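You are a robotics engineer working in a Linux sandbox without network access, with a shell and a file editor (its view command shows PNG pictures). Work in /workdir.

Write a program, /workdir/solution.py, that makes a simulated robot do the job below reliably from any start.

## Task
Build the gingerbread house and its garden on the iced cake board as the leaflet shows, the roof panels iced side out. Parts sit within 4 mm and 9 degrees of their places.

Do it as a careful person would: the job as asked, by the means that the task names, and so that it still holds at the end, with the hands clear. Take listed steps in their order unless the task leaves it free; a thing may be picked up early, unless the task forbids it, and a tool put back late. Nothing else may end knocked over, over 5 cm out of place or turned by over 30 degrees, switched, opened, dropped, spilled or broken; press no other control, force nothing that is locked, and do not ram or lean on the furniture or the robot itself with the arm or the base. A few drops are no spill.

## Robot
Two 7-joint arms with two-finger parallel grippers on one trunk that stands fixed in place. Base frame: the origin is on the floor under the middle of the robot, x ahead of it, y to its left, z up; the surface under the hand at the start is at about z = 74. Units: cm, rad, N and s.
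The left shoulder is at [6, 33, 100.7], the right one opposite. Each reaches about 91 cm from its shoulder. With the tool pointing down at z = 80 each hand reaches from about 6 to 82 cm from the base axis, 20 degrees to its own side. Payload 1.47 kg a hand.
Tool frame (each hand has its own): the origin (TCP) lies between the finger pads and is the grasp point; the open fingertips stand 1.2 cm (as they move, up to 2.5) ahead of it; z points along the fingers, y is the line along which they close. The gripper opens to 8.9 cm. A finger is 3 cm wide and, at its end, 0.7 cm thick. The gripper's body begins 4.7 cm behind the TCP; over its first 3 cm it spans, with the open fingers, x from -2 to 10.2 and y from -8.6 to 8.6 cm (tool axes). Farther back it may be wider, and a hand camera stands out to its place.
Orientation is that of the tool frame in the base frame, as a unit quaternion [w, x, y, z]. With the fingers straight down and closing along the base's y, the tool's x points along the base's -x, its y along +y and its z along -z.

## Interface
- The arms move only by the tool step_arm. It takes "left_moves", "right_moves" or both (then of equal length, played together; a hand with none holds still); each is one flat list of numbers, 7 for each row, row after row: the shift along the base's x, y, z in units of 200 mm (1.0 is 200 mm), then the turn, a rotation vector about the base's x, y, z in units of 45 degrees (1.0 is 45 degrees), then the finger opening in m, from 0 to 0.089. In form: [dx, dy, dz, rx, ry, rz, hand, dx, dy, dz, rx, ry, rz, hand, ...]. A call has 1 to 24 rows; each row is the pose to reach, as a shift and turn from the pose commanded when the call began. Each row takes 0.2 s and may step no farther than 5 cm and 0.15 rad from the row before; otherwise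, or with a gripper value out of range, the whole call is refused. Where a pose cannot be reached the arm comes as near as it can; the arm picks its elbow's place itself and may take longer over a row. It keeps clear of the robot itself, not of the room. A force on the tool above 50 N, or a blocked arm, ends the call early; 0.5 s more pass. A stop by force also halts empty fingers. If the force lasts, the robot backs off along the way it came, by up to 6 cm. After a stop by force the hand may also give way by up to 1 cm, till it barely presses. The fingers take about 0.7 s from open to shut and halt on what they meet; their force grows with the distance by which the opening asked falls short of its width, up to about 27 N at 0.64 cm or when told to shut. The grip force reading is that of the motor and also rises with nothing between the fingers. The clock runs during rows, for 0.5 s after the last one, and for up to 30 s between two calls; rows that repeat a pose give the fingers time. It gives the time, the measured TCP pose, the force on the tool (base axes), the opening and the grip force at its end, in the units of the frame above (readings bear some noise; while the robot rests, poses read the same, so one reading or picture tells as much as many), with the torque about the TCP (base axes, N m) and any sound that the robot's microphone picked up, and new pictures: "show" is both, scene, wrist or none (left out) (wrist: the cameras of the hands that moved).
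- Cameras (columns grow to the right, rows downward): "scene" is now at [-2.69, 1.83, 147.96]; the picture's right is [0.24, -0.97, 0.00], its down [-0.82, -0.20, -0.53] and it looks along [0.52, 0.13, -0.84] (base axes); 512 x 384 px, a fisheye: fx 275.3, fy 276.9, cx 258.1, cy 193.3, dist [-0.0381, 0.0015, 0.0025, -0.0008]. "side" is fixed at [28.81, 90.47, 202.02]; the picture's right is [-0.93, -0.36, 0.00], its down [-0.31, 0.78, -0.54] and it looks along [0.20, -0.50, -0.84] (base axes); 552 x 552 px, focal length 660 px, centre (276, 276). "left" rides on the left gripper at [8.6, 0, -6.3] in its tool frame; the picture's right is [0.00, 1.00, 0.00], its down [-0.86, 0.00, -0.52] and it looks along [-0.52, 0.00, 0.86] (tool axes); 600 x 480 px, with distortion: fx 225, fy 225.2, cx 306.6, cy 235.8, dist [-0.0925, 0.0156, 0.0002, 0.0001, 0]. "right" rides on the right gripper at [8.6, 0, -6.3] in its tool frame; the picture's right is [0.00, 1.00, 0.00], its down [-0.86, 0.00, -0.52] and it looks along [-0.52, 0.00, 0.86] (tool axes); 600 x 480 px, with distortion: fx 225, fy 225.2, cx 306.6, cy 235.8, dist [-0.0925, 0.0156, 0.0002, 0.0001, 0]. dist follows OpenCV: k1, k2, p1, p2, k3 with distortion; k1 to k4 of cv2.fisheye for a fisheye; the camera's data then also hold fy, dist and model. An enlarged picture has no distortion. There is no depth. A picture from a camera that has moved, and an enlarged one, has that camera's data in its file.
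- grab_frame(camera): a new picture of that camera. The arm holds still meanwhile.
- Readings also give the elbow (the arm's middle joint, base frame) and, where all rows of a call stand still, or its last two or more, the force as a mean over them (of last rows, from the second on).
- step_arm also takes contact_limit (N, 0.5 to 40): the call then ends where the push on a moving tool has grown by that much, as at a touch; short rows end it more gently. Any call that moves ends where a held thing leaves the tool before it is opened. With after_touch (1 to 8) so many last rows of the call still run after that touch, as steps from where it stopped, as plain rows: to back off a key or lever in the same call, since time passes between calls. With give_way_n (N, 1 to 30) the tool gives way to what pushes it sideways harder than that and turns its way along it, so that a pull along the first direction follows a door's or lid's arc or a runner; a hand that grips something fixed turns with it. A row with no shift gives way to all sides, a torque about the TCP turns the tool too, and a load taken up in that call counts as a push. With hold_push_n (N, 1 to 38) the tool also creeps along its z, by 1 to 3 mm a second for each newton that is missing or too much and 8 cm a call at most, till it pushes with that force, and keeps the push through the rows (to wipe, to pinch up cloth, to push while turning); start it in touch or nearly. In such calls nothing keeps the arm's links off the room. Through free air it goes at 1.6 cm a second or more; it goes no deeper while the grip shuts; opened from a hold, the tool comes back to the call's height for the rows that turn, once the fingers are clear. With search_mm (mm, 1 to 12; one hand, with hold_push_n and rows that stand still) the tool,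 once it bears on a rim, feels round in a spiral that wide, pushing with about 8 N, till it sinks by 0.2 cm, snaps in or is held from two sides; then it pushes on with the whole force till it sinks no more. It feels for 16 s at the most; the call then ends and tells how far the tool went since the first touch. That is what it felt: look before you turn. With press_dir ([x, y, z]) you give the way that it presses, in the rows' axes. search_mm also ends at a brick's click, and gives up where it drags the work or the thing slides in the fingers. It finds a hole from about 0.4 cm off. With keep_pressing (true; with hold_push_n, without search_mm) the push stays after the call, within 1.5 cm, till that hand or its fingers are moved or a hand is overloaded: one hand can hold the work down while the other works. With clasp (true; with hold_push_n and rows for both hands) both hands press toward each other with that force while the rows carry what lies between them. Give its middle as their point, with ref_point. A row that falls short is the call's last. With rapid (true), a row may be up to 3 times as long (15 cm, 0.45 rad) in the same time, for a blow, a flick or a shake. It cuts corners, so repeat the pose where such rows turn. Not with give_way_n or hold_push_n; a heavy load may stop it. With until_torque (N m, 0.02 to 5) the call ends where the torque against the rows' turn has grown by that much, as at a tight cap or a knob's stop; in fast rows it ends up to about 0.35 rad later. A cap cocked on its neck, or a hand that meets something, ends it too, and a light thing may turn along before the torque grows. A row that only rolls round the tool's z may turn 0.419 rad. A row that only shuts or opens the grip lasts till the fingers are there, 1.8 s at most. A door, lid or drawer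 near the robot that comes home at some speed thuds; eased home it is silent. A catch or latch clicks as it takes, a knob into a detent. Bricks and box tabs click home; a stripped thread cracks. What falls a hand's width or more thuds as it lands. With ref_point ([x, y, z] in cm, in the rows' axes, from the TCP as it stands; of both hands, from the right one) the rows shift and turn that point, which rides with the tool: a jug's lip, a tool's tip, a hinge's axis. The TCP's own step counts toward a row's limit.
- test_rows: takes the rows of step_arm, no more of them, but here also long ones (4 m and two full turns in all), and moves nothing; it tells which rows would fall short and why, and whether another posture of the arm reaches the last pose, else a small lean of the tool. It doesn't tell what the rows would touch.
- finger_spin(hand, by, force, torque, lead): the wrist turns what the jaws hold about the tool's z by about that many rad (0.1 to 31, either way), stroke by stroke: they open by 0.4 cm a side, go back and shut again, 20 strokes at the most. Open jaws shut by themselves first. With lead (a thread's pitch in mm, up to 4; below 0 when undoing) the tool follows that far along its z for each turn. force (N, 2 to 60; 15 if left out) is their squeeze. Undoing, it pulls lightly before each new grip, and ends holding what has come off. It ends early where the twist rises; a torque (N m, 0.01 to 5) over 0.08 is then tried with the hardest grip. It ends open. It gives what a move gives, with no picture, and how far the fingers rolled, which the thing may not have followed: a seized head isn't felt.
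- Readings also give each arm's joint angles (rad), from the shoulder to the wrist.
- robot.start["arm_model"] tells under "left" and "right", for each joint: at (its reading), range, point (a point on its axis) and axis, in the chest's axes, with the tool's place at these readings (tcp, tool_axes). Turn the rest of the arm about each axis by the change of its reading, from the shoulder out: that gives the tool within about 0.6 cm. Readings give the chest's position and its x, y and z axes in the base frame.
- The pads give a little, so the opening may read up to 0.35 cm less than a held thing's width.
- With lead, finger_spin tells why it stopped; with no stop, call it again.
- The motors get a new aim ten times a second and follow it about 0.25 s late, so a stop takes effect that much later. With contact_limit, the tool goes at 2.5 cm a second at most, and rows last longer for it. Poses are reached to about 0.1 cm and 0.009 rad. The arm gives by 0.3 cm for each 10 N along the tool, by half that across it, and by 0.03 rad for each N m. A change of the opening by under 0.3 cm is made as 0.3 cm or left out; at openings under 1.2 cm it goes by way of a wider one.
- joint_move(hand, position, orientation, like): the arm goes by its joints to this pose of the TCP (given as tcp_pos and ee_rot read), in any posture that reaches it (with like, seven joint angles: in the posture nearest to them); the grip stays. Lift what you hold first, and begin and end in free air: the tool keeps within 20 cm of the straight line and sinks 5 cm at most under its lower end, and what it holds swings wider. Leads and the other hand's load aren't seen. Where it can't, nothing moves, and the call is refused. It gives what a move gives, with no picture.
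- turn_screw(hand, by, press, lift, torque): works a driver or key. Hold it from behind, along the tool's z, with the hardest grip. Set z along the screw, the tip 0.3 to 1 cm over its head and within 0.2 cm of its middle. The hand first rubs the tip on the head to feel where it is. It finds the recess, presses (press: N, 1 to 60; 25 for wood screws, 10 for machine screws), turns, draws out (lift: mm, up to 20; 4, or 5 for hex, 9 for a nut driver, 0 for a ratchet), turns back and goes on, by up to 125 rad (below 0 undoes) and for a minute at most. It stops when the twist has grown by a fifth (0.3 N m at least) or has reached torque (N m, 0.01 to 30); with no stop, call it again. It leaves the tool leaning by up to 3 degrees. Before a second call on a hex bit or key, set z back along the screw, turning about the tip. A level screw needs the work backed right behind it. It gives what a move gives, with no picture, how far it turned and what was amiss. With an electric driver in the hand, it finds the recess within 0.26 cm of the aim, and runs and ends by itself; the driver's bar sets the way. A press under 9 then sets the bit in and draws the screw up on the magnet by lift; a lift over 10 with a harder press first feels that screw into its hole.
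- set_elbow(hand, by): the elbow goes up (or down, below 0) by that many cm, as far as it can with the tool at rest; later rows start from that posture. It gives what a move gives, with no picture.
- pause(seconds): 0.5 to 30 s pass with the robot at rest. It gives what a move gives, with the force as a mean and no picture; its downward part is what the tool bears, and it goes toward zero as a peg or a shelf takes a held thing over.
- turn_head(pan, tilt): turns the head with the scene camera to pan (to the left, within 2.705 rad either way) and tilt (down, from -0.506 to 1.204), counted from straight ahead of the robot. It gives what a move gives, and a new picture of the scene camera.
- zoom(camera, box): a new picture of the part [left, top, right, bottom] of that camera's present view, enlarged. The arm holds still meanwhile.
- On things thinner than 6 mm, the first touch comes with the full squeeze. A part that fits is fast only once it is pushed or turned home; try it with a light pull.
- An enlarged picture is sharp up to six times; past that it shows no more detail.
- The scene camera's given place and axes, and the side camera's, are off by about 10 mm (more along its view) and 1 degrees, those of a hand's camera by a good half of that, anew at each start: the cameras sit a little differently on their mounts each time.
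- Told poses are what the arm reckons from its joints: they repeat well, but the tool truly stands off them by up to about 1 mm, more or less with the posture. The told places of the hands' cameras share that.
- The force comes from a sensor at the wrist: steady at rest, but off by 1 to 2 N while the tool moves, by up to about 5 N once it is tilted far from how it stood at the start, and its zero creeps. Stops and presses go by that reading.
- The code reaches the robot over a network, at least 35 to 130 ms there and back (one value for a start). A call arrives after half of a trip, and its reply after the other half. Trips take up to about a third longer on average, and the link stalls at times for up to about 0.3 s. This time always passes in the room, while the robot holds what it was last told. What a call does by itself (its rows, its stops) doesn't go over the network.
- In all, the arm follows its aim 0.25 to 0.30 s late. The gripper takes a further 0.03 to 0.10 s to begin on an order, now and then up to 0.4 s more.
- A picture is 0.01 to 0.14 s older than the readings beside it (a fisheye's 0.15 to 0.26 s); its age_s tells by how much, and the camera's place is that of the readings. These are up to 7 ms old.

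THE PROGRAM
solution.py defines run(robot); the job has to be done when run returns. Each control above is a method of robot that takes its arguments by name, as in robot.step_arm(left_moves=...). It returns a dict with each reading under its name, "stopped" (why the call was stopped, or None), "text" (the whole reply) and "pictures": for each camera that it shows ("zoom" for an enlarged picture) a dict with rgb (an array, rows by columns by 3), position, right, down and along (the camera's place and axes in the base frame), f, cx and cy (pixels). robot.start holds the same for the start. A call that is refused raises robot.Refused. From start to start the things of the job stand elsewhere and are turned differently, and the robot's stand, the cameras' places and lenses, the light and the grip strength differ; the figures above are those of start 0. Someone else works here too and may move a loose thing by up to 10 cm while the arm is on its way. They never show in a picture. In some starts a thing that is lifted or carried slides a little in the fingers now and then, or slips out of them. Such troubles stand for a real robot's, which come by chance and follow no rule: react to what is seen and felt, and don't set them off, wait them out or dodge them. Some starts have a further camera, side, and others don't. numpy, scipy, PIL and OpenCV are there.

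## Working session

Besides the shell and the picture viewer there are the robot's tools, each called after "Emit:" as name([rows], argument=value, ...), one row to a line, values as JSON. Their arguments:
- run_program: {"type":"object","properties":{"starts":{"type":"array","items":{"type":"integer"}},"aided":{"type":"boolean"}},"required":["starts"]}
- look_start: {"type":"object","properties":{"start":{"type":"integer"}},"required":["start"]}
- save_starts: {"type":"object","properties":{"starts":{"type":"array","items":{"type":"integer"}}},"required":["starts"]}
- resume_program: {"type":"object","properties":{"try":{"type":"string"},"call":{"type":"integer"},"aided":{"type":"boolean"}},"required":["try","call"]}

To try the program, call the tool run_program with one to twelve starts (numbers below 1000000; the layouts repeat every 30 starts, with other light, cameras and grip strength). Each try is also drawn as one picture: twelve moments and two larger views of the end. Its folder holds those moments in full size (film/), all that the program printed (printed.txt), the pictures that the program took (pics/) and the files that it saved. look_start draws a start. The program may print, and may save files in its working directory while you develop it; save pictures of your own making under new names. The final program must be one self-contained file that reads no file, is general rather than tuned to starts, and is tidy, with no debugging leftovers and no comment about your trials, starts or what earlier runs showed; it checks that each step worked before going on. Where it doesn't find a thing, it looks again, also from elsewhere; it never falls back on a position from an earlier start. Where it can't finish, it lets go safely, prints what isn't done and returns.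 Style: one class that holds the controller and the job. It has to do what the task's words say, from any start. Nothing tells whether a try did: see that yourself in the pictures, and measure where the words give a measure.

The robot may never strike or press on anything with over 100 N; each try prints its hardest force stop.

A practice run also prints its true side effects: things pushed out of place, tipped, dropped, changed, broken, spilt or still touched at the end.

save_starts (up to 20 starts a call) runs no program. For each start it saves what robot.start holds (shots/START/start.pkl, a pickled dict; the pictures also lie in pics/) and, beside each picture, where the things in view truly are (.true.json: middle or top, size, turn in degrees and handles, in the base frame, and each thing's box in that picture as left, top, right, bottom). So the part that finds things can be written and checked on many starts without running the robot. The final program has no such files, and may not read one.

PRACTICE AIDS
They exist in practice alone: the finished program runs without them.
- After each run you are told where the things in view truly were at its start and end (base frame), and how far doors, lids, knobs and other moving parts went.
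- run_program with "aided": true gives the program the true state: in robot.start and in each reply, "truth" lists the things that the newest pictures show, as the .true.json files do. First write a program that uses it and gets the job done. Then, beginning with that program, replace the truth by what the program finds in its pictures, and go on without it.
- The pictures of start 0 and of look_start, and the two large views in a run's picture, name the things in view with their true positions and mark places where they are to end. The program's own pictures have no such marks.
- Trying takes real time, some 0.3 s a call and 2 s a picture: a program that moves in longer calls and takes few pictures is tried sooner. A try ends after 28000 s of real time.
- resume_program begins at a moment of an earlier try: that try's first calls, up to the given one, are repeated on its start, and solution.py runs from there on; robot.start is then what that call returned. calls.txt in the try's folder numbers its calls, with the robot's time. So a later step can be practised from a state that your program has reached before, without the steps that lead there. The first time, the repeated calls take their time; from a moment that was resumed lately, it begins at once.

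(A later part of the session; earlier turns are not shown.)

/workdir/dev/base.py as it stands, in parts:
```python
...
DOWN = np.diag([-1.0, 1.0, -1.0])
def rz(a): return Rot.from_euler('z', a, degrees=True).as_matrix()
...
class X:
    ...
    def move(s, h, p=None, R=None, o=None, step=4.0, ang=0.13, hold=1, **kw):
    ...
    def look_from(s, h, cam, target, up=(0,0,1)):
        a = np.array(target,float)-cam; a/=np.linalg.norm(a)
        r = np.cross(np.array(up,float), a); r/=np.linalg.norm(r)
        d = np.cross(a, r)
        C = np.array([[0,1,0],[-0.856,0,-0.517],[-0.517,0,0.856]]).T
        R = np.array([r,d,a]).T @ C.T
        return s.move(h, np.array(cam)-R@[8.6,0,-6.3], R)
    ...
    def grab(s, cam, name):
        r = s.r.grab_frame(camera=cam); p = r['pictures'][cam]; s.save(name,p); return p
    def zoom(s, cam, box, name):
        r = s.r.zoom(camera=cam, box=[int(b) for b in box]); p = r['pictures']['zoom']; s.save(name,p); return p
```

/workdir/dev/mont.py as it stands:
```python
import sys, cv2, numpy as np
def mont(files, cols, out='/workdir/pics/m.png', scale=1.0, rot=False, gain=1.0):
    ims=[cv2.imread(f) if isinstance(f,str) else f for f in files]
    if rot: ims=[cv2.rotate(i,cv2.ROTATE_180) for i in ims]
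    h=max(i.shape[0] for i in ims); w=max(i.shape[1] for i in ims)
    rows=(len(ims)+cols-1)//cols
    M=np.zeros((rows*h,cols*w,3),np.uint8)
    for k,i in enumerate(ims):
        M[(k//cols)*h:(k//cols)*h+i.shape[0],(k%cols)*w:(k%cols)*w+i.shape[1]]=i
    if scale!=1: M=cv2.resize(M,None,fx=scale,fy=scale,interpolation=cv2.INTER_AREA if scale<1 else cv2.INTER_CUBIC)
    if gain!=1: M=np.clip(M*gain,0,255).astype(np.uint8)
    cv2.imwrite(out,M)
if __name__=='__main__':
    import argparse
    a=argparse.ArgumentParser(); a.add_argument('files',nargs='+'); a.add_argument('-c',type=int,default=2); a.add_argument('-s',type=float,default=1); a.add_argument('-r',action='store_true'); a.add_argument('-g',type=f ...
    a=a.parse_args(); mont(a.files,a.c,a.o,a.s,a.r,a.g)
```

View /workdir/pics/m.png

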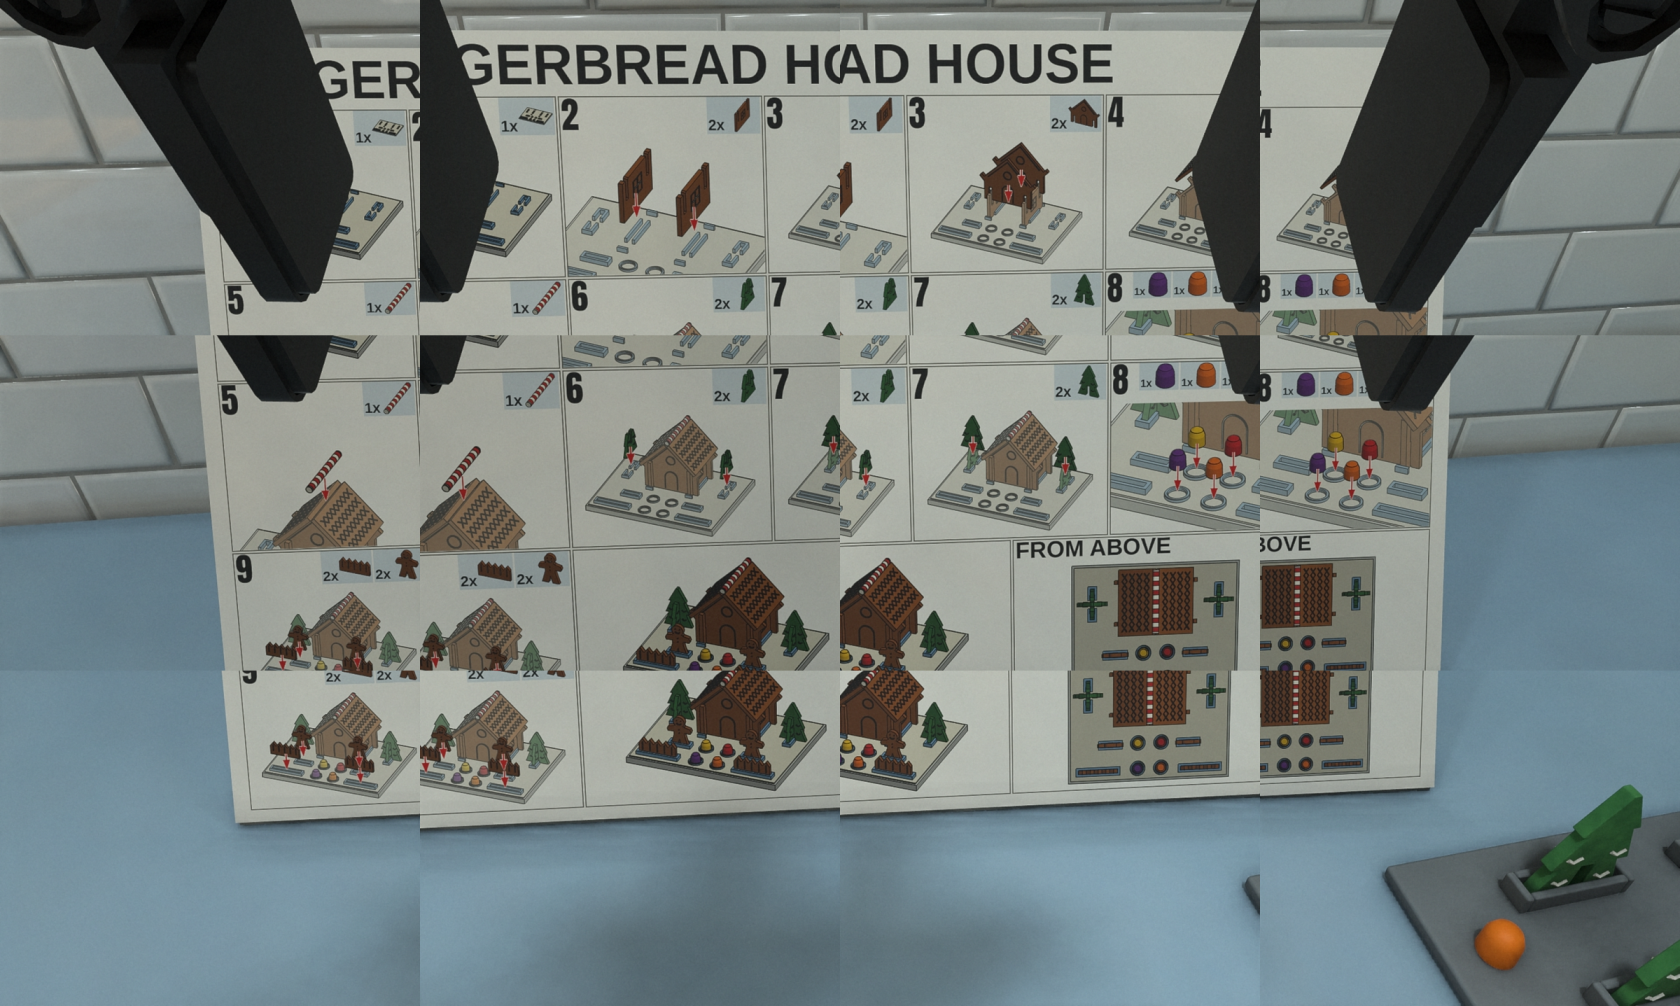

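```bash
cd /workdir && cat > dev/p2.py <<'EOF'
def proj(p, P):
    c = np.array([p['right'],p['down'],p['along']]) @ (np.array(P,float)-p['position'])
    uv,_ = cv2.projectPoints(c[None],np.zeros(3),np.zeros(3),np.array([[p['f'],0,p['cx']],[0,p['fy'],p['cy']],[0,0,1]]),np.array(p['dist']))
    return uv.ravel(), c[2]
def zat(x,h,p,P,half,name):
    (u,v),z = proj(p,P)
    w = max(50,half*225/z)
    u=np.clip(u,w,600-w); v=np.clip(v,w*.8,480-w*.8)
    return x.zoom(h,[u-w,v-w*.8,u+w,v+w*.8],name)
def run(robot):
    x = X(robot)
    # board from above, 3 views
    for i,(cam,tg) in enumerate([([45,14.6,104],[51.1,14.6,75.8]),([40,24,100],[51.1,14.6,75.8]),([33,8,96],[51.1,14.6,75.8])]):
        x.look_from('left', cam, tg, up=(1,0,0.3))
        p = x.grab('left',f'b{i}')
        zat(x,'left',p,tg,19,f'bz{i}')
        for j,(dx,dy) in enumerate([(-7,-5),(-7,6),(7,-5),(7,6)]):
            zat(x,'left',p,[51.1+dx,14.6+dy,75.8],9,f'bz{i}_{j}')
    # house rack, from the front
    a=np.radians(-25); u=np.array([np.cos(a),np.sin(a),0])
    W=np.array([42.2,48.1,78.2]); G=np.array([61.2,46.2,80.9]); Rf=np.array([50.3,51.3,79.2]); G2=np.array([66.1,43.8,80.9])
    x.move('left',[40,40,103],rz(-25)@DOWN)
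    x.look_from('left', W-u*20+[0,0,16], W+u*8+[0,0,4])
    p=x.grab('left','r0')
    zat(x,'left',p,W,7,'wall0'); zat(x,'left',p,Rf,8,'roof0'); zat(x,'left',p,G,10,'gable0'); zat(x,'left',p,[53.6,38.2,76.3],8,'stick0')
    x.move('left',[45,45,108],rz(-25)@DOWN)
    v=np.array([-u[1],u[0],0])
    x.look_from('left', G-u*9-v*16+[0,0,18], G, up=(u*.3+[0,0,1]))
    p=x.grab('left','r1')
    zat(x,'left',p,G,10,'gable1'); zat(x,'left',p,G-u*8,15,'rack1');zat(x,'left',p,[53.6,38.2,76.3],8,'stick1')
    M=np.array([67.6,-10,78.1])
    x.look_from('right', M+[-20,-5,16], M+[6,-5,3])
    p=x.grab('right','g0')
    zat(x,'right',p,M+[2,0,0],8,'gar0'); zat(x,'right',p,M+[2,-10,0],8,'gar1')
    x.move('right',[55,-25,103],DOWN)
    x.look_from('right', M+[-5,-28,16], M+[6,-8,1])
    p=x.grab('right','g1')
    zat(x,'right',p,M+[7,-10,0],8,'gar2'); zat(x,'right',p,M+[-2,-10,0],8,'gar3')
EOF
cat dev/base.py dev/p2.py > solution.py
```

```text
(no output)
```

Emit:
run_program(starts=[0], aided=true)

```text
start 0: the program ran to its end; ended at 27 s after 43 calls; force stops 0; side effects: none; picture: runs/004_start0/film.png
truly, at the start (base frame, cm): iced cake board middle [51.1, 14.6, 75.0], turned 170.0 degrees; gingerbread wall middle [47.6, 59.6, 78.2], turned -115.0 degrees; gingerbread gable middle [61.2, 46.2, 80.9], turned -115.0 degrees; gingerbread roof panel middle [50.3, 51.3, 79.2], turned -115.0 degrees; tree foot middle [73.1, -9.6, 77.5], turned -86.0 degrees; tree top middle [78.6, -9.3, 78.8], turned -86.0 degrees; gingerbread man middle [67.6, -10.0, 78.1], turned -86.0 degrees; gingerbread fence middle [62.1, -9.8, 76.6], turned -86.0 degrees; gingerbread wall middle [42.2, 48.1, 78.2], turned -115.0 degrees; gingerbread gable middle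 [66.1, 43.8, 80.9], turned -115.0 degrees; gingerbread roof panel middle [55.6, 48.8, 79.2], turned -115.0 degrees; tree foot middle [73.7, -19.6, 77.5], turned -86.0 degrees; tree top middle [79.2, -19.3, 78.8], turned -86.0 degrees; gingerbread man middle [68.2, -20.0, 78.1], turned -86.0 degrees; gingerbread fence middle [62.8, -20.8, 76.6], turned -86.0 degrees; candy stick middle [53.6, 38.2, 76.3], turned -25.0 degrees
truly, at the end (base frame, cm): iced cake board middle [51.1, 14.6, 75.0], turned 170.0 degrees; gingerbread wall middle [47.6, 59.6, 78.2], turned -115.0 degrees; gingerbread gable middle [61.2, 46.2, 80.9], turned -115.0 degrees; gingerbread roof panel middle [50.3, 51.3, 79.2], turned -115.0 degrees; tree foot middle [73.1, -9.6, 77.5], turned -86.0 degrees; tree top middle [78.6, -9.3, 78.8], turned -86.0 degrees; gingerbread man middle [67.6, -10.0, 78.1], turned -86.0 degrees; gingerbread fence middle [62.1, -9.8, 76.6], turned -86.0 degrees; gingerbread wall middle [42.2, 48.1, 78.2], turned -115.0 degrees; gingerbread gable middle [66.1, 43.8, 80.9], turned -115.0 degrees; gingerbread roof panel middle [55.6, 48.8, 79.2], turned -115.0 degrees; tree foot middle [73.7, -19.6, 77.5], turned -86.0 degrees; tree top middle [79.2, -19.3, 78.8], turned -86.0 degrees; gingerbread man middle [68.2, -20.0, 78.1], turned -86.0 degrees; gingerbread fence middle [62.8, -20.8, 76.6], turned -86.0 degrees; candy stick middle [53.6, 38.2, 76.3], turned -25.0 degrees
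left at [51.1  14.54 95.22] err [ 0.01 -0.06 -0.03] 0.007 F [-0.3, 0.4, 0.1] o 8.87 0.1 q [1.049, 0.464, -0.887, 1.621, 0.403, 1.564, -3.063]
left at [47.63 20.92 93.23] err [0.01 0.02 0.01] 0.008 F [0.4, 0.4, 0.3] o 8.87 0.0 q [-1.337, 0.801, 1.695, 2.15, -0.485, 1.171, -2.642]
left at [42.47  9.86 91.52] err [-0.02 -0.03 -0.  ] 0.0053 F [-0.5, -0.5, -0.4] o 8.87 0.1 q [-1.086, 0.122, 1.822, 2.234, -0.497, 1.054, -2.07]
left at [ 39.97  40.07 103.  ] err [-0.03  0.07  0.  ] 0.006 F [0.1, -0.1, 0.1] o 8.87 0.0 q [-1.824, 1.136, 2.222, 2.206, -0.82, 1.761, -2.971]
left at [35.99 47.66 97.34] err [ 2.25 -4.39  3.24] 0.226 F [0.2, -0.4, 0.3] o 8.87 0.0 q [-1.957, 2.053, 2.334, 2.541, -1.26, 1.991, -3.056]
left at [ 45.04  45.06 108.02] err [0.04 0.06 0.02] 0.0038 F [-0.1, 0.0, -0.1] o 8.87 0.0 q [-1.466, 1.312, 2.265, 1.847, -1.059, 2.124, -2.957]
left at [54.92 40.15 94.77] err [-0.02 -0.02 -0.03] 0.0033 F [-0.7, -0.3, -0.2] o 8.87 0.1 q [-1.306, 1.232, 1.883, 2.037, -1.426, 1.792, -2.004]
right at [ 58.31 -15.01  93.33] err [ 0.07 -0.01 -0.04] 0.0068 F [0.0, 0.2, 0.2] o 8.87 0.1 q [1.332, 0.096, -0.993, 2.295, -0.387, 0.284, -2.431]
right at [ 54.95 -25.03 103.06] err [-0.05 -0.03  0.06] 0.0049 F [-0.2, 0.1, 0.2] o 8.87 0.0 q [1.159, 0.105, -1.045, 1.794, 0.093, 1.293, -3.051]
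right at [ 63.51 -27.52  95.61] err [-4.14  1.3   3.48] 0.3721 F [-0.2, 0.0, 0.2] o 8.87 0.1 q [-0.963, 1.634, 2.037, 1.758, -1.517, 1.735, -3.063]
```

```bash
cd /workdir/runs/004_start0 && python3 /workdir/dev/mont.py wall0.png roof0.png gable0.png stick0.png gable1.png rack1.png -c 3 -r -g 1.3 -o /workdir/pics/m.png; python3 /workdir/dev/mont.py gar0.png gar1.png gar2.png gar3.png bz0.png bz1_0.png -c 3 -r -g 1.3 -o /workdir/pics/m2.png
```

```text
(no output)
```

View /workdir/pics/m.png

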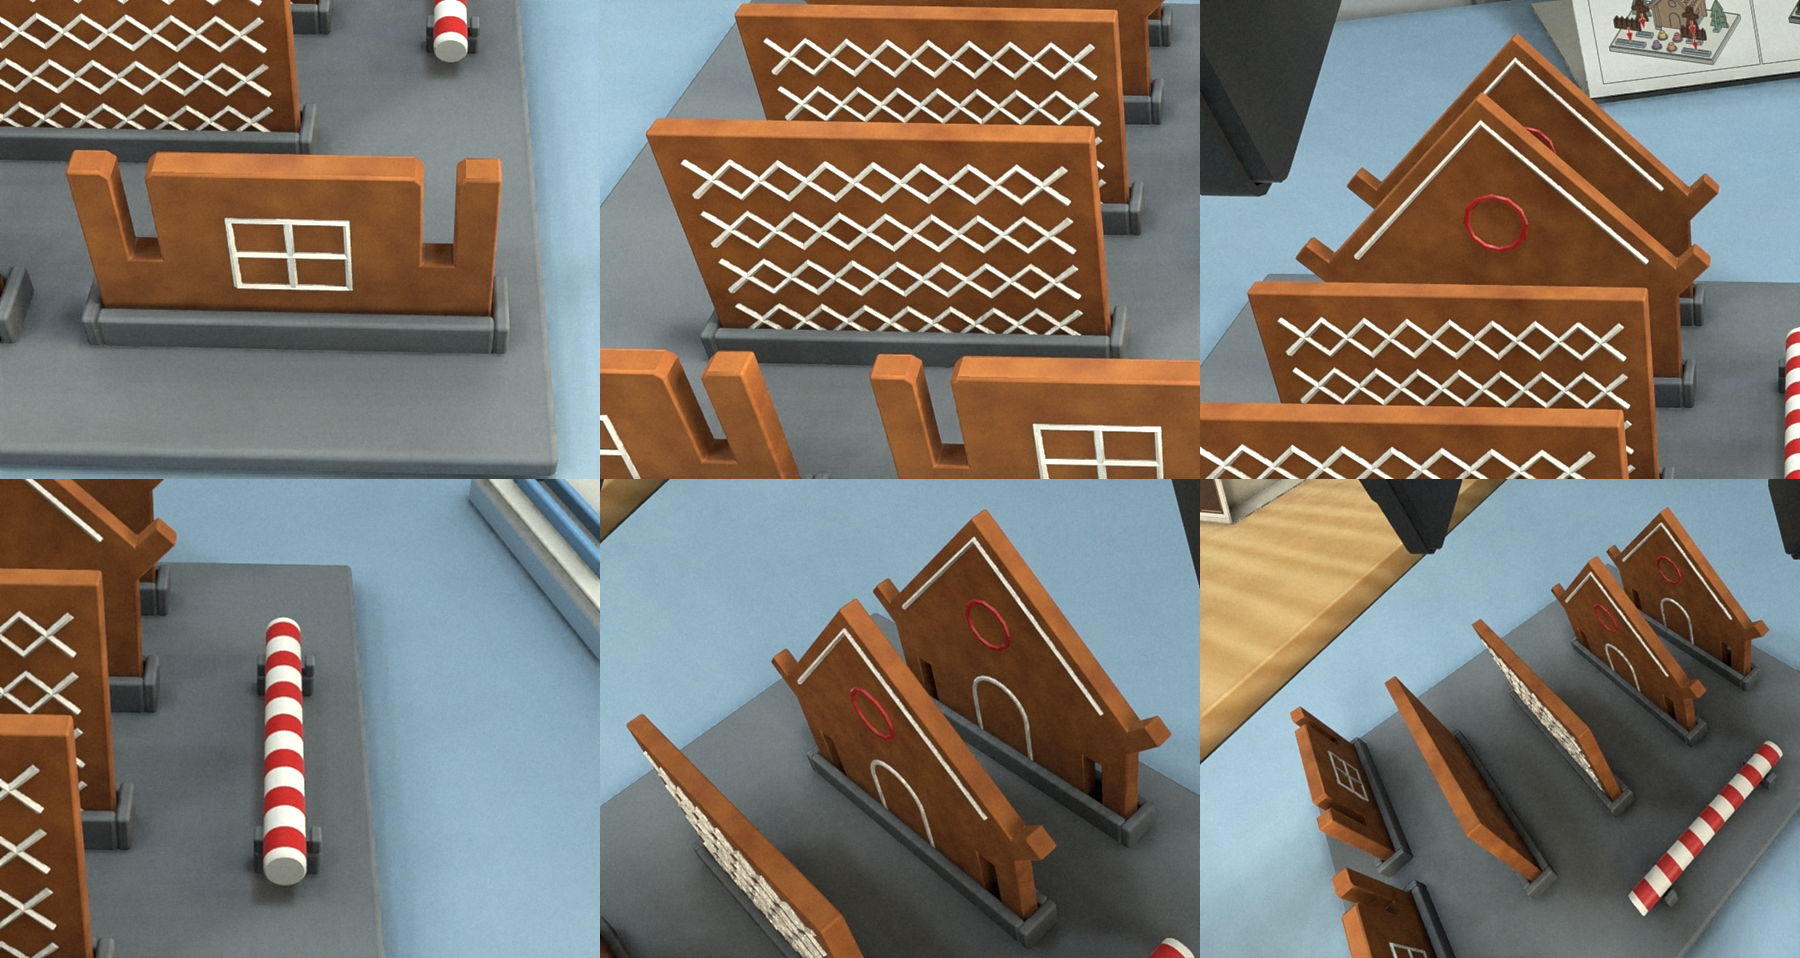

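View /workdir/pics/m2.png

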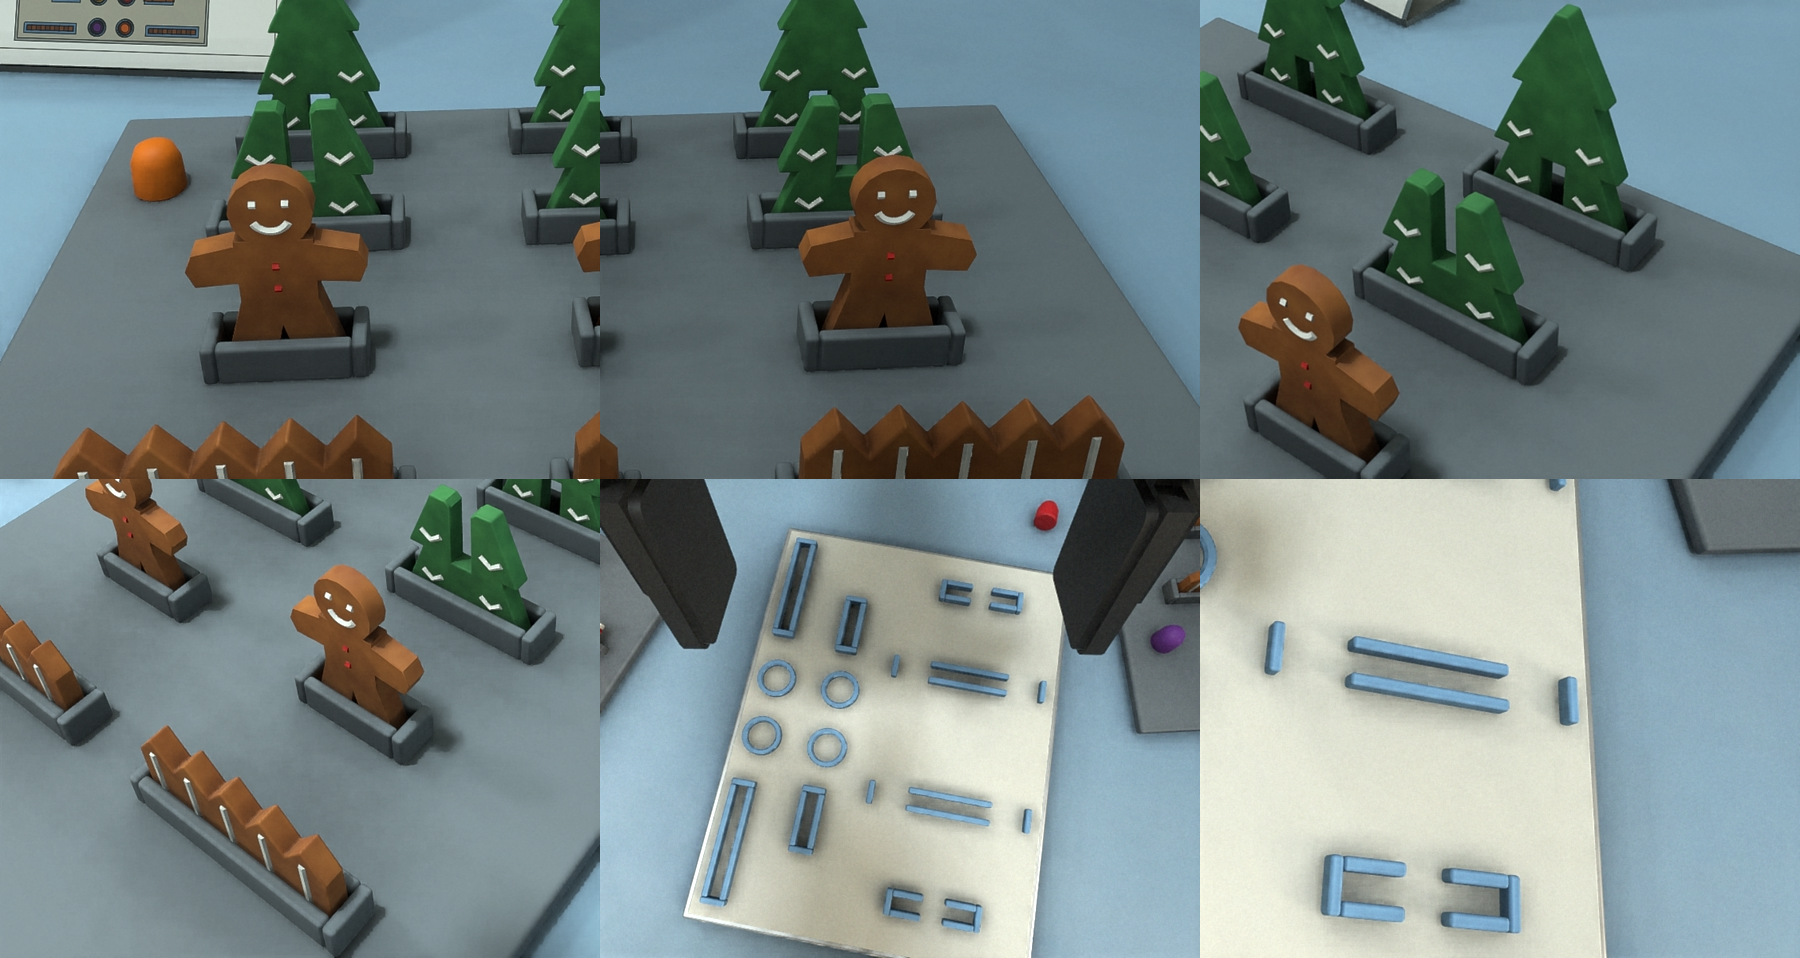

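```bash
cd /workdir && cat > dev/p3.py <<'EOF'
def run(robot):
    x = X(robot)
    boxes={1:(350,70),2:(257,118),3:(256,124),4:(250,70),5:(200,40),6:(248,115),7:(178,42),8:(213,133),9:(250,130)}
    for s in boxes:
        d=pickle.load(open(f'/workdir/shots/{s}/start.pkl','rb'))
        if d['left_tcp_pos']==robot.start['left_tcp_pos']:
            u,v=boxes[s]
            x.zoom('scene',[u-55,max(0,v-45),u+55,max(0,v-45)+90],'leaf')
EOF
cat dev/base.py dev/p3.py > solution.py
```

```text
(no output)
```

Emit:
run_program(starts=[1,2,3,5,6,8], aided=true)

```text
start 1: the program ran to its end; ended at 0 s after 1 calls; force stops 0; side effects: none; picture: runs/005_start1/film.png
truly, at the start (base frame, cm): iced cake board middle [68.8, 19.2, 75.0], turned 175.0 degrees; gingerbread wall middle [52.0, 54.2, 78.2], turned -64.0 degrees; gingerbread gable middle [71.0, 56.3, 80.9], turned -64.0 degrees; gingerbread roof panel middle [60.2, 51.1, 79.2], turned -64.0 degrees; tree foot middle [71.0, -6.0, 77.5], turned -90.0 degrees; tree top middle [76.5, -6.0, 78.8], turned -90.0 degrees; gingerbread man middle [65.5, -6.0, 78.1], turned -90.0 degrees; gingerbread fence middle [60.0, -5.5, 76.6], turned -90.0 degrees; gingerbread wall middle [57.6, 42.7, 78.2], turned -64.0 degrees; gingerbread gable middle [76.0, 58.7, 80.9], turned -64.0 degrees; gingerbread roof panel middle [65.4, 53.6, 79.2], turned -64.0 degrees; tree foot middle [71.0, -16.0, 77.5], turned -90.0 degrees; tree top middle [76.5, -16.0, 78.8], turned -90.0 degrees; gingerbread man middle [65.5, -16.0, 78.1], turned -90.0 degrees; gingerbread fence middle [60.0, -16.5, 76.6], turned -90.0 degrees; candy stick middle [72.4, 45.4, 76.3], turned 26.0 degrees
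truly, at the end (base frame, cm): iced cake board middle [68.8, 19.2, 75.0], turned 175.0 degrees; gingerbread wall middle [52.0, 54.2, 78.2], turned -64.0 degrees; gingerbread gable middle [71.0, 56.3, 80.9], turned -64.0 degrees; gingerbread roof panel middle [60.2, 51.1, 79.2], turned -64.0 degrees; tree foot middle [71.0, -6.0, 77.5], turned -90.0 degrees; tree top middle [76.5, -6.0, 78.8], turned -90.0 degrees; gingerbread man middle [65.5, -6.0, 78.1], turned -90.0 degrees; gingerbread fence middle [60.0, -5.5, 76.6], turned -90.0 degrees; gingerbread wall middle [57.6, 42.7, 78.2], turned -64.0 degrees; gingerbread gable middle [76.0, 58.7, 80.9], turned -64.0 degrees; gingerbread roof panel middle [65.4, 53.6, 79.2], turned -64.0 degrees; tree foot middle [71.0, -16.0, 77.5], turned -90.0 degrees; tree top middle [76.5, -16.0, 78.8], turned -90.0 degrees; gingerbread man middle [65.5, -16.0, 78.1], turned -90.0 degrees; gingerbread fence middle [60.0, -16.5, 76.6], turned -90.0 degrees; candy stick middle [72.4, 45.4, 76.3], turned 26.0 degrees

start 2: the program ran to its end; ended at 0 s after 1 calls; force stops 0; side effects: none; picture: runs/005_start2/film.png
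truly, at the start (base frame, cm): iced cake board middle [62.4, 8.5, 75.0], turned -172.0 degrees; gingerbread wall middle [53.9, 43.1, 78.2], turned -84.0 degrees; gingerbread gable middle [72.4, 38.5, 80.9], turned -84.0 degrees; gingerbread roof panel middle [60.5, 37.3, 79.2], turned -84.0 degrees; tree foot middle [71.0, -21.0, 77.5], turned -90.0 degrees; tree top middle [76.5, -21.0, 78.8], turned -90.0 degrees; gingerbread man middle [65.5, -21.0, 78.1], turned -90.0 degrees; gingerbread fence middle [60.0, -20.5, 76.6], turned -90.0 degrees; gingerbread wall middle [55.2, 30.3, 78.2], turned -84.0 degrees; gingerbread gable middle [77.9, 39.0, 80.9], turned -84.0 degrees; gingerbread roof panel middle [66.3, 37.9, 79.2], turned -84.0 degrees; tree foot middle [71.0, -31.0, 77.5], turned -90.0 degrees; tree top middle [76.5, -31.0, 78.8], turned -90.0 degrees; gingerbread man middle [65.5, -31.0, 78.1], turned -90.0 degrees; gingerbread fence middle [60.0, -31.5, 76.6], turned -90.0 degrees; candy stick middle [70.0, 27.8, 76.3], turned 6.0 degrees
truly, at the end (base frame, cm): iced cake board middle [62.4, 8.5, 75.0], turned -172.0 degrees; gingerbread wall middle [53.9, 43.1, 78.2], turned -84.0 degrees; gingerbread gable middle [72.4, 38.5, 80.9], turned -84.0 degrees; gingerbread roof panel middle [60.5, 37.3, 79.2], turned -84.0 degrees; tree foot middle [71.0, -21.0, 77.5], turned -90.0 degrees; tree top middle [76.5, -21.0, 78.8], turned -90.0 degrees; gingerbread man middle [65.5, -21.0, 78.1], turned -90.0 degrees; gingerbread fence middle [60.0, -20.5, 76.6], turned -90.0 degrees; gingerbread wall middle [55.2, 30.3, 78.2], turned -84.0 degrees; gingerbread gable middle [77.9, 39.0, 80.9], turned -84.0 degrees; gingerbread roof panel middle [66.3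, 37.9, 79.2], turned -84.0 degrees; tree foot middle [71.0, -31.0, 77.5], turned -90.0 degrees; tree top middle [76.5, -31.0, 78.8], turned -90.0 degrees; gingerbread man middle [65.5, -31.0, 78.1], turned -90.0 degrees; gingerbread fence middle [60.0, -31.5, 76.6], turned -90.0 degrees; candy stick middle [70.0, 27.8, 76.3], turned 6.0 degrees

start 3: the program ran to its end; ended at 0 s after 1 calls; force stops 0; side effects: none; picture: runs/005_start3/film.png
truly, at the start (base frame, cm): iced cake board middle [69.1, 16.5, 75.0], turned 0.0 degrees; gingerbread wall middle [57.9, 61.0, 78.2], turned -112.0 degrees; gingerbread gable middle [72.2, 48.4, 80.9], turned -112.0 degrees; gingerbread roof panel middle [61.1, 52.9, 79.2], turned -112.0 degrees; tree foot middle [62.4, -13.7, 77.5], turned -75.0 degrees; tree top middle [67.7, -12.2, 78.8], turned -75.0 degrees; gingerbread man middle [57.1, -15.1, 78.1], turned -75.0 degrees; gingerbread fence middle [51.6, -16.1, 76.6], turned -75.0 degrees; gingerbread wall middle [53.1, 49.1, 78.2], turned -112.0 degrees; gingerbread gable middle [77.3, 46.4, 80.9], turned -112.0 degrees; gingerbread roof panel middle [66.5, 50.7, 79.2], turned -112.0 degrees; tree foot middle [65.0, -23.3, 77.5], turned -75.0 degrees; tree top middle [70.3, -21.9, 78.8], turned -75.0 degrees; gingerbread man middle [59.7, -24.7, 78.1], turned -75.0 degrees; gingerbread fence middle [54.5, -26.7, 76.6], turned -75.0 degrees; candy stick middle [65.1, 40.0, 76.3], turned -22.0 degrees
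truly, at the end (base frame, cm): iced cake board middle [69.1, 16.5, 75.0], turned 0.0 degrees; gingerbread wall middle [57.9, 61.0, 78.2], turned -112.0 degrees; gingerbread gable middle [72.2, 48.4, 80.9], turned -112.0 degrees; gingerbread roof panel middle [61.1, 52.9, 79.2], turned -112.0 degrees; tree foot middle [62.4, -13.7, 77.5], turned -75.0 degrees; tree top middle [67.7, -12.2, 78.8], turned -75.0 degrees; gingerbread man middle [57.1, -15.1, 78.1], turned -75.0 degrees; gingerbread fence middle [51.6, -16.1, 76.6], turned -75.0 degrees; gingerbread wall middle [53.1, 49.1, 78.2], turned -112.0 degrees; gingerbread gable middle [77.3, 46.4, 80.9], turned -112.0 degrees; gingerbread roof panel middle [66.5, 50.7, 79.2], turned -112.0 degrees; tree foot middle [65.0, -23.3, 77.5], turned -75.0 degrees; tree top middle [70.3, -21.9, 78.8], turned -75.0 degrees; gingerbread man middle [59.7, -24.7, 78.1], turned -75.0 degrees; gingerbread fence middle [54.5, -26.7, 76.6], turned -75.0 degrees; candy stick middle [65.1, 40.0, 76.3], turned -22.0 degrees

start 5: the program ran to its end; ended at 0 s after 1 calls; force stops 0; side effects: none; picture: runs/005_start5/film.png
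truly, at the start (base frame, cm): iced cake board middle [48.6, 10.5, 75.0], turned -18.0 degrees; gingerbread wall middle [58.3, 47.2, 78.2], turned -87.0 degrees; gingerbread gable middle [76.5, 41.7, 80.9], turned -87.0 degrees; gingerbread roof panel middle [64.6, 41.1, 79.2], turned -87.0 degrees; tree foot middle [71.0, -16.0, 77.5], turned -90.0 degrees; tree top middle [76.5, -16.0, 78.8], turned -90.0 degrees; gingerbread man middle [65.5, -16.0, 78.1], turned -90.0 degrees; gingerbread fence middle [60.0, -15.5, 76.6], turned -90.0 degrees; gingerbread wall middle [58.9, 34.4, 78.2], turned -87.0 degrees; gingerbread gable middle [82.0, 41.9, 80.9], turned -87.0 degrees; gingerbread roof panel middle [70.4, 41.4, 79.2], turned -87.0 degrees; tree foot middle [71.0, -26.0, 77.5], turned -90.0 degrees; tree top middle [76.5, -26.0, 78.8], turned -90.0 degrees; gingerbread man middle [65.5, -26.0, 78.1], turned -90.0 degrees; gingerbread fence middle [60.0, -26.5, 76.6], turned -90.0 degrees; candy stick middle [73.6, 31.1, 76.3], turned 3.0 degrees
truly, at the end (base frame, cm): iced cake board middle [48.6, 10.5, 75.0], turned -18.0 degrees; gingerbread wall middle [58.3, 47.2, 78.2], turned -87.0 degrees; gingerbread gable middle [76.5, 41.7, 80.9], turned -87.0 degrees; gingerbread roof panel middle [64.6, 41.1, 79.2], turned -87.0 degrees; tree foot middle [71.0, -16.0, 77.5], turned -90.0 degrees; tree top middle [76.5, -16.0, 78.8], turned -90.0 degrees; gingerbread man middle [65.5, -16.0, 78.1], turned -90.0 degrees; gingerbread fence middle [60.0, -15.5, 76.6], turned -90.0 degrees; gingerbread wall middle [58.9, 34.4, 78.2], turned -87.0 degrees; gingerbread gable middle [82.0, 41.9, 80.9], turned -87.0 degrees; gingerbread roof panel middle [70.4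, 41.4, 79.2], turned -87.0 degrees; tree foot middle [71.0, -26.0, 77.5], turned -90.0 degrees; tree top middle [76.5, -26.0, 78.8], turned -90.0 degrees; gingerbread man middle [65.5, -26.0, 78.1], turned -90.0 degrees; gingerbread fence middle [60.0, -26.5, 76.6], turned -90.0 degrees; candy stick middle [73.6, 31.1, 76.3], turned 3.0 degrees

start 6: the program ran to its end; ended at 0 s after 1 calls; force stops 0; side effects: none; picture: runs/005_start6/film.png
truly, at the start (base frame, cm): iced cake board middle [64.5, 1.3, 75.0], turned 176.0 degrees; gingerbread wall middle [62.6, 44.9, 78.2], turned -91.0 degrees; gingerbread gable middle [80.5, 38.2, 80.9], turned -91.0 degrees; gingerbread roof panel middle [68.5, 38.4, 79.2], turned -91.0 degrees; tree foot middle [72.3, -26.3, 77.5], turned -100.0 degrees; tree top middle [77.7, -27.3, 78.8], turned -100.0 degrees; gingerbread man middle [66.8, -25.4, 78.1], turned -100.0 degrees; gingerbread fence middle [61.5, -23.9, 76.6], turned -100.0 degrees; gingerbread wall middle [62.4, 32.1, 78.2], turned -91.0 degrees; gingerbread gable middle [86.0, 38.1, 80.9], turned -91.0 degrees; gingerbread roof panel middle [74.3, 38.3, 79.2], turned -91.0 degrees; tree foot middle [70.5, -36.2, 77.5], turned -100.0 degrees; tree top middle [76.0, -37.1, 78.8], turned -100.0 degrees; gingerbread man middle [65.1, -35.2, 78.1], turned -100.0 degrees; gingerbread fence middle [59.6, -34.8, 76.6], turned -100.0 degrees; candy stick middle [76.8, 27.8, 76.3], turned -1.0 degrees
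truly, at the end (base frame, cm): iced cake board middle [64.5, 1.3, 75.0], turned 176.0 degrees; gingerbread wall middle [62.6, 44.9, 78.2], turned -91.0 degrees; gingerbread gable middle [80.5, 38.2, 80.9], turned -91.0 degrees; gingerbread roof panel middle [68.5, 38.4, 79.2], turned -91.0 degrees; tree foot middle [72.3, -26.3, 77.5], turned -100.0 degrees; tree top middle [77.7, -27.3, 78.8], turned -100.0 degrees; gingerbread man middle [66.8, -25.4, 78.1], turned -100.0 degrees; gingerbread fence middle [61.5, -23.9, 76.6], turned -100.0 degrees; gingerbread wall middle [62.4, 32.1, 78.2], turned -91.0 degrees; gingerbread gable middle [86.0, 38.1, 80.9], turned -91.0 degrees; gingerbread roof panel middle [74.3, 38.3, 79.2], turned -91.0 degrees; tree foot middle [70.5, -36.2, 77.5], turned -100.0 degrees; tree top middle [76.0, -37.1, 78.8], turned -100.0 degrees; gingerbread man middle [65.1, -35.2, 78.1], turned -100.0 degrees; gingerbread fence middle [59.6, -34.8, 76.6], turned -100.0 degrees; candy stick middle [76.8, 27.8, 76.3], turned -1.0 degrees

start 8: the program ran to its end; ended at 0 s after 1 calls; force stops 0; side effects: none; picture: runs/005_start8/film.png
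truly, at the start (base frame, cm): iced cake board middle [61.9, 8.4, 75.0], turned -7.0 degrees; gingerbread wall middle [57.3, 53.0, 78.2], turned -103.0 degrees; gingerbread gable middle [73.4, 42.7, 80.9], turned -103.0 degrees; gingerbread roof panel middle [61.7, 45.4, 79.2], turned -103.0 degrees; tree foot middle [72.6, -19.3, 77.5], turned -99.0 degrees; tree top middle [78.1, -20.1, 78.8], turned -99.0 degrees; gingerbread man middle [67.2, -18.5, 78.1], turned -99.0 degrees; gingerbread fence middle [61.8, -17.2, 76.6], turned -99.0 degrees; gingerbread wall middle [54.4, 40.6, 78.2], turned -103.0 degrees; gingerbread gable middle [78.7, 41.4, 80.9], turned -103.0 degrees; gingerbread roof panel middle [67.3, 44.1, 79.2], turned -103.0 degrees; tree foot middle [71.1, -29.2, 77.5], turned -99.0 degrees; tree top middle [76.6, -30.0, 78.8], turned -99.0 degrees; gingerbread man middle [65.7, -28.4, 78.1], turned -99.0 degrees; gingerbread fence middle [60.2, -28.0, 76.6], turned -99.0 degrees; candy stick middle [67.6, 33.4, 76.3], turned -13.0 degrees
truly, at the end (base frame, cm): iced cake board middle [61.9, 8.4, 75.0], turned -7.0 degrees; gingerbread wall middle [57.3, 53.0, 78.2], turned -103.0 degrees; gingerbread gable middle [73.4, 42.7, 80.9], turned -103.0 degrees; gingerbread roof panel middle [61.7, 45.4, 79.2], turned -103.0 degrees; tree foot middle [72.6, -19.3, 77.5], turned -99.0 degrees; tree top middle [78.1, -20.1, 78.8], turned -99.0 degrees; gingerbread man middle [67.2, -18.5, 78.1], turned -99.0 degrees; gingerbread fence middle [61.8, -17.2, 76.6], turned -99.0 degrees; gingerbread wall middle [54.4, 40.6, 78.2], turned -103.0 degrees; gingerbread gable middle [78.7, 41.4, 80.9], turned -103.0 degrees; gingerbread roof panel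 middle [67.3, 44.1, 79.2], turned -103.0 degrees; tree foot middle [71.1, -29.2, 77.5], turned -99.0 degrees; tree top middle [76.6, -30.0, 78.8], turned -99.0 degrees; gingerbread man middle [65.7, -28.4, 78.1], turned -99.0 degrees; gingerbread fence middle [60.2, -28.0, 76.6], turned -99.0 degrees; candy stick middle [67.6, 33.4, 76.3], turned -13.0 degrees
```

```bash
cd /workdir/runs && python3 - <<'EOF'
import sys; sys.path.insert(0,'/workdir/dev')
from mont import mont
import cv2
ims=[cv2.imread(f'005_start{s}/leaf.png')[60:470] for s in (1,2,3,5,6,8)]
mont(ims,3,gain=1.2)
EOF
```

```text
(no output)
```

View /workdir/pics/m.png

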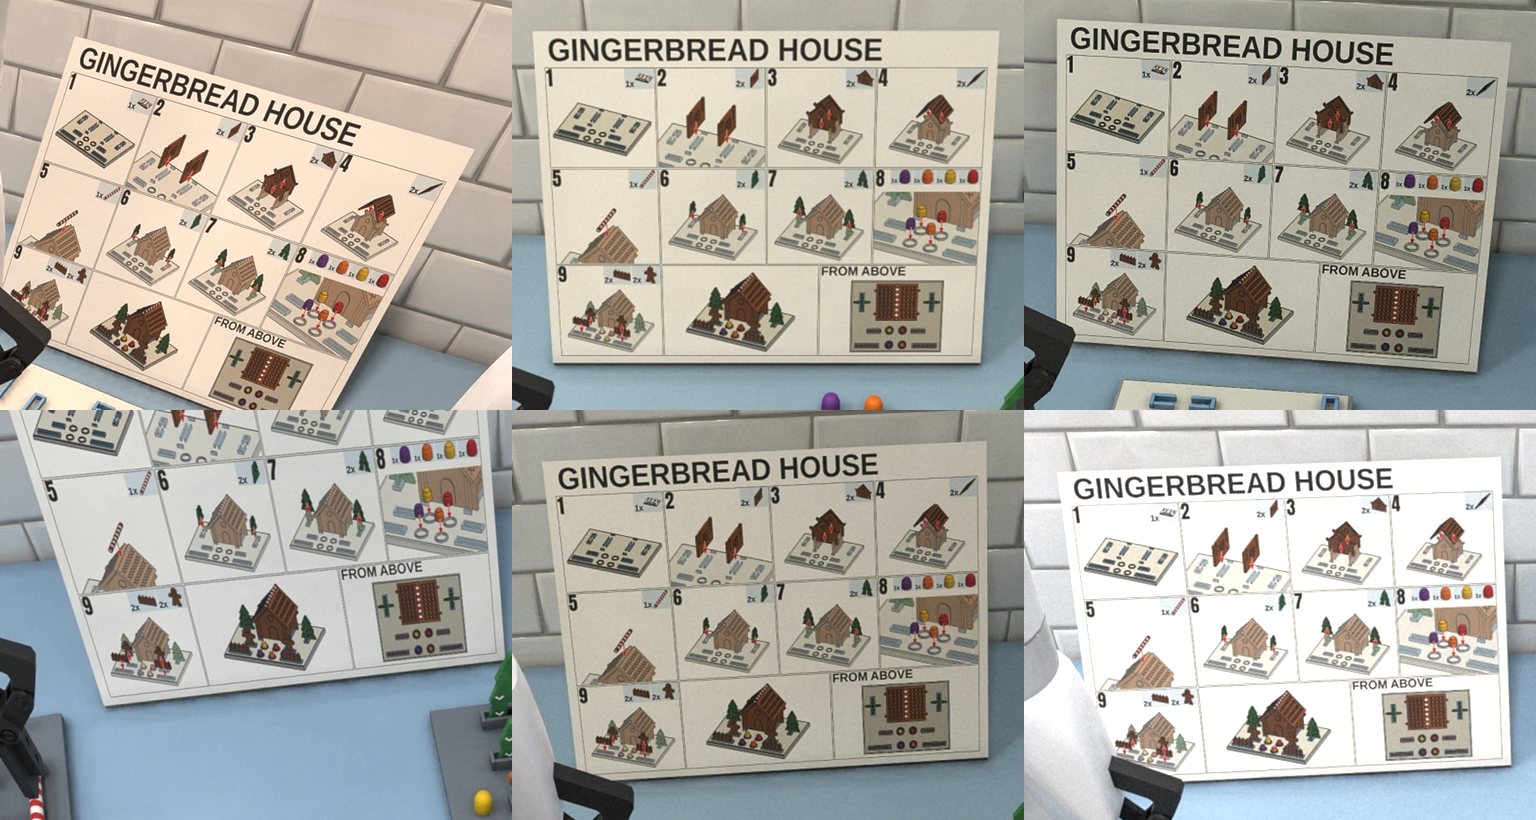

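```bash
cd /workdir && cat > dev/geo.py <<'EOF'
import numpy as np, cv2, pickle
from scipy.spatial.transform import Rotation as Rot
def load(f): return pickle.load(open(f,'rb'))
def rz(a): return Rot.from_euler('z', a, degrees=True).as_matrix()
C0=np.array([[0,1,0],[-0.856,0,-0.517],[-0.517,0,0.856]]).T
def campose(p, he=np.zeros(6)):
    R=np.array([p['right'],p['down'],p['along']]).T
    U,_,V=np.linalg.svd(R); R=U@V
    return p['position']+R@he[:3], R@Rot.from_rotvec(he[3:]).as_matrix()
def project(p,P,he=np.zeros(6)):
    t,R=campose(p,he); c=(P-t)@R
    return np.stack([p['f']*c[...,0]/c[...,2]+p['cx'],p['f']*c[...,1]/c[...,2]+p['cy']],-1)
def rect(p,o,ex,ey,xr,yr,s,he=np.zeros(6),off=0.0):
    xs=np.arange(xr[0],xr[1],1/s); ys=np.arange(yr[1],yr[0],-1/s)
    X,Y=np.meshgrid(xs,ys); P=o+X[...,None]*ex+Y[...,None]*ey
    uv=(project(p,P,he)+off).astype(np.float32)
    return cv2.remap(p['rgb'][:,:,::-1].copy(),uv[...,0],uv[...,1],cv2.INTER_CUBIC)
def grid(im,xr,yr,s,step=1,col=(0,255,255)):
    ov=im.copy()
    for x in np.arange(np.ceil(xr[0]),xr[1],step):
        u=int(round((x-xr[0])*s)); cv2.line(ov,(u,0),(u,im.shape[0]),col,1)
    for y in np.arange(np.ceil(yr[0]),yr[1],step):
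        v=int(round((yr[1]-y)*s)); cv2.line(ov,(0,v),(im.shape[1],v),col,1)
    im=cv2.addWeighted(im,.7,ov,.3,0)
    for x in np.arange(np.ceil(xr[0]),xr[1],step): cv2.putText(im,f'{x:g}',(int((x-xr[0])*s)+2,12),0,.4,(0,0,255),1)
    for y in np.arange(np.ceil(yr[0]),yr[1],step): cv2.putText(im,f'{y:g}',(2,int((yr[1]-y)*s)-2),0,.4,(0,0,255),1)
    return im
EOF
cd dev && python3 - <<'EOF'
from geo import *
R=rz(170)
p=load('../runs/004_start0/bz0.pkl')
xr,yr,s=(-16,16),(-13,13),40
im=rect(p,np.array([51.1,14.6,76.0]),R[:,0],R[:,1],xr,yr,s)
cv2.imwrite('../pics/m.png',grid(im,xr,yr,s))
EOF
```

```text
(no output)
```

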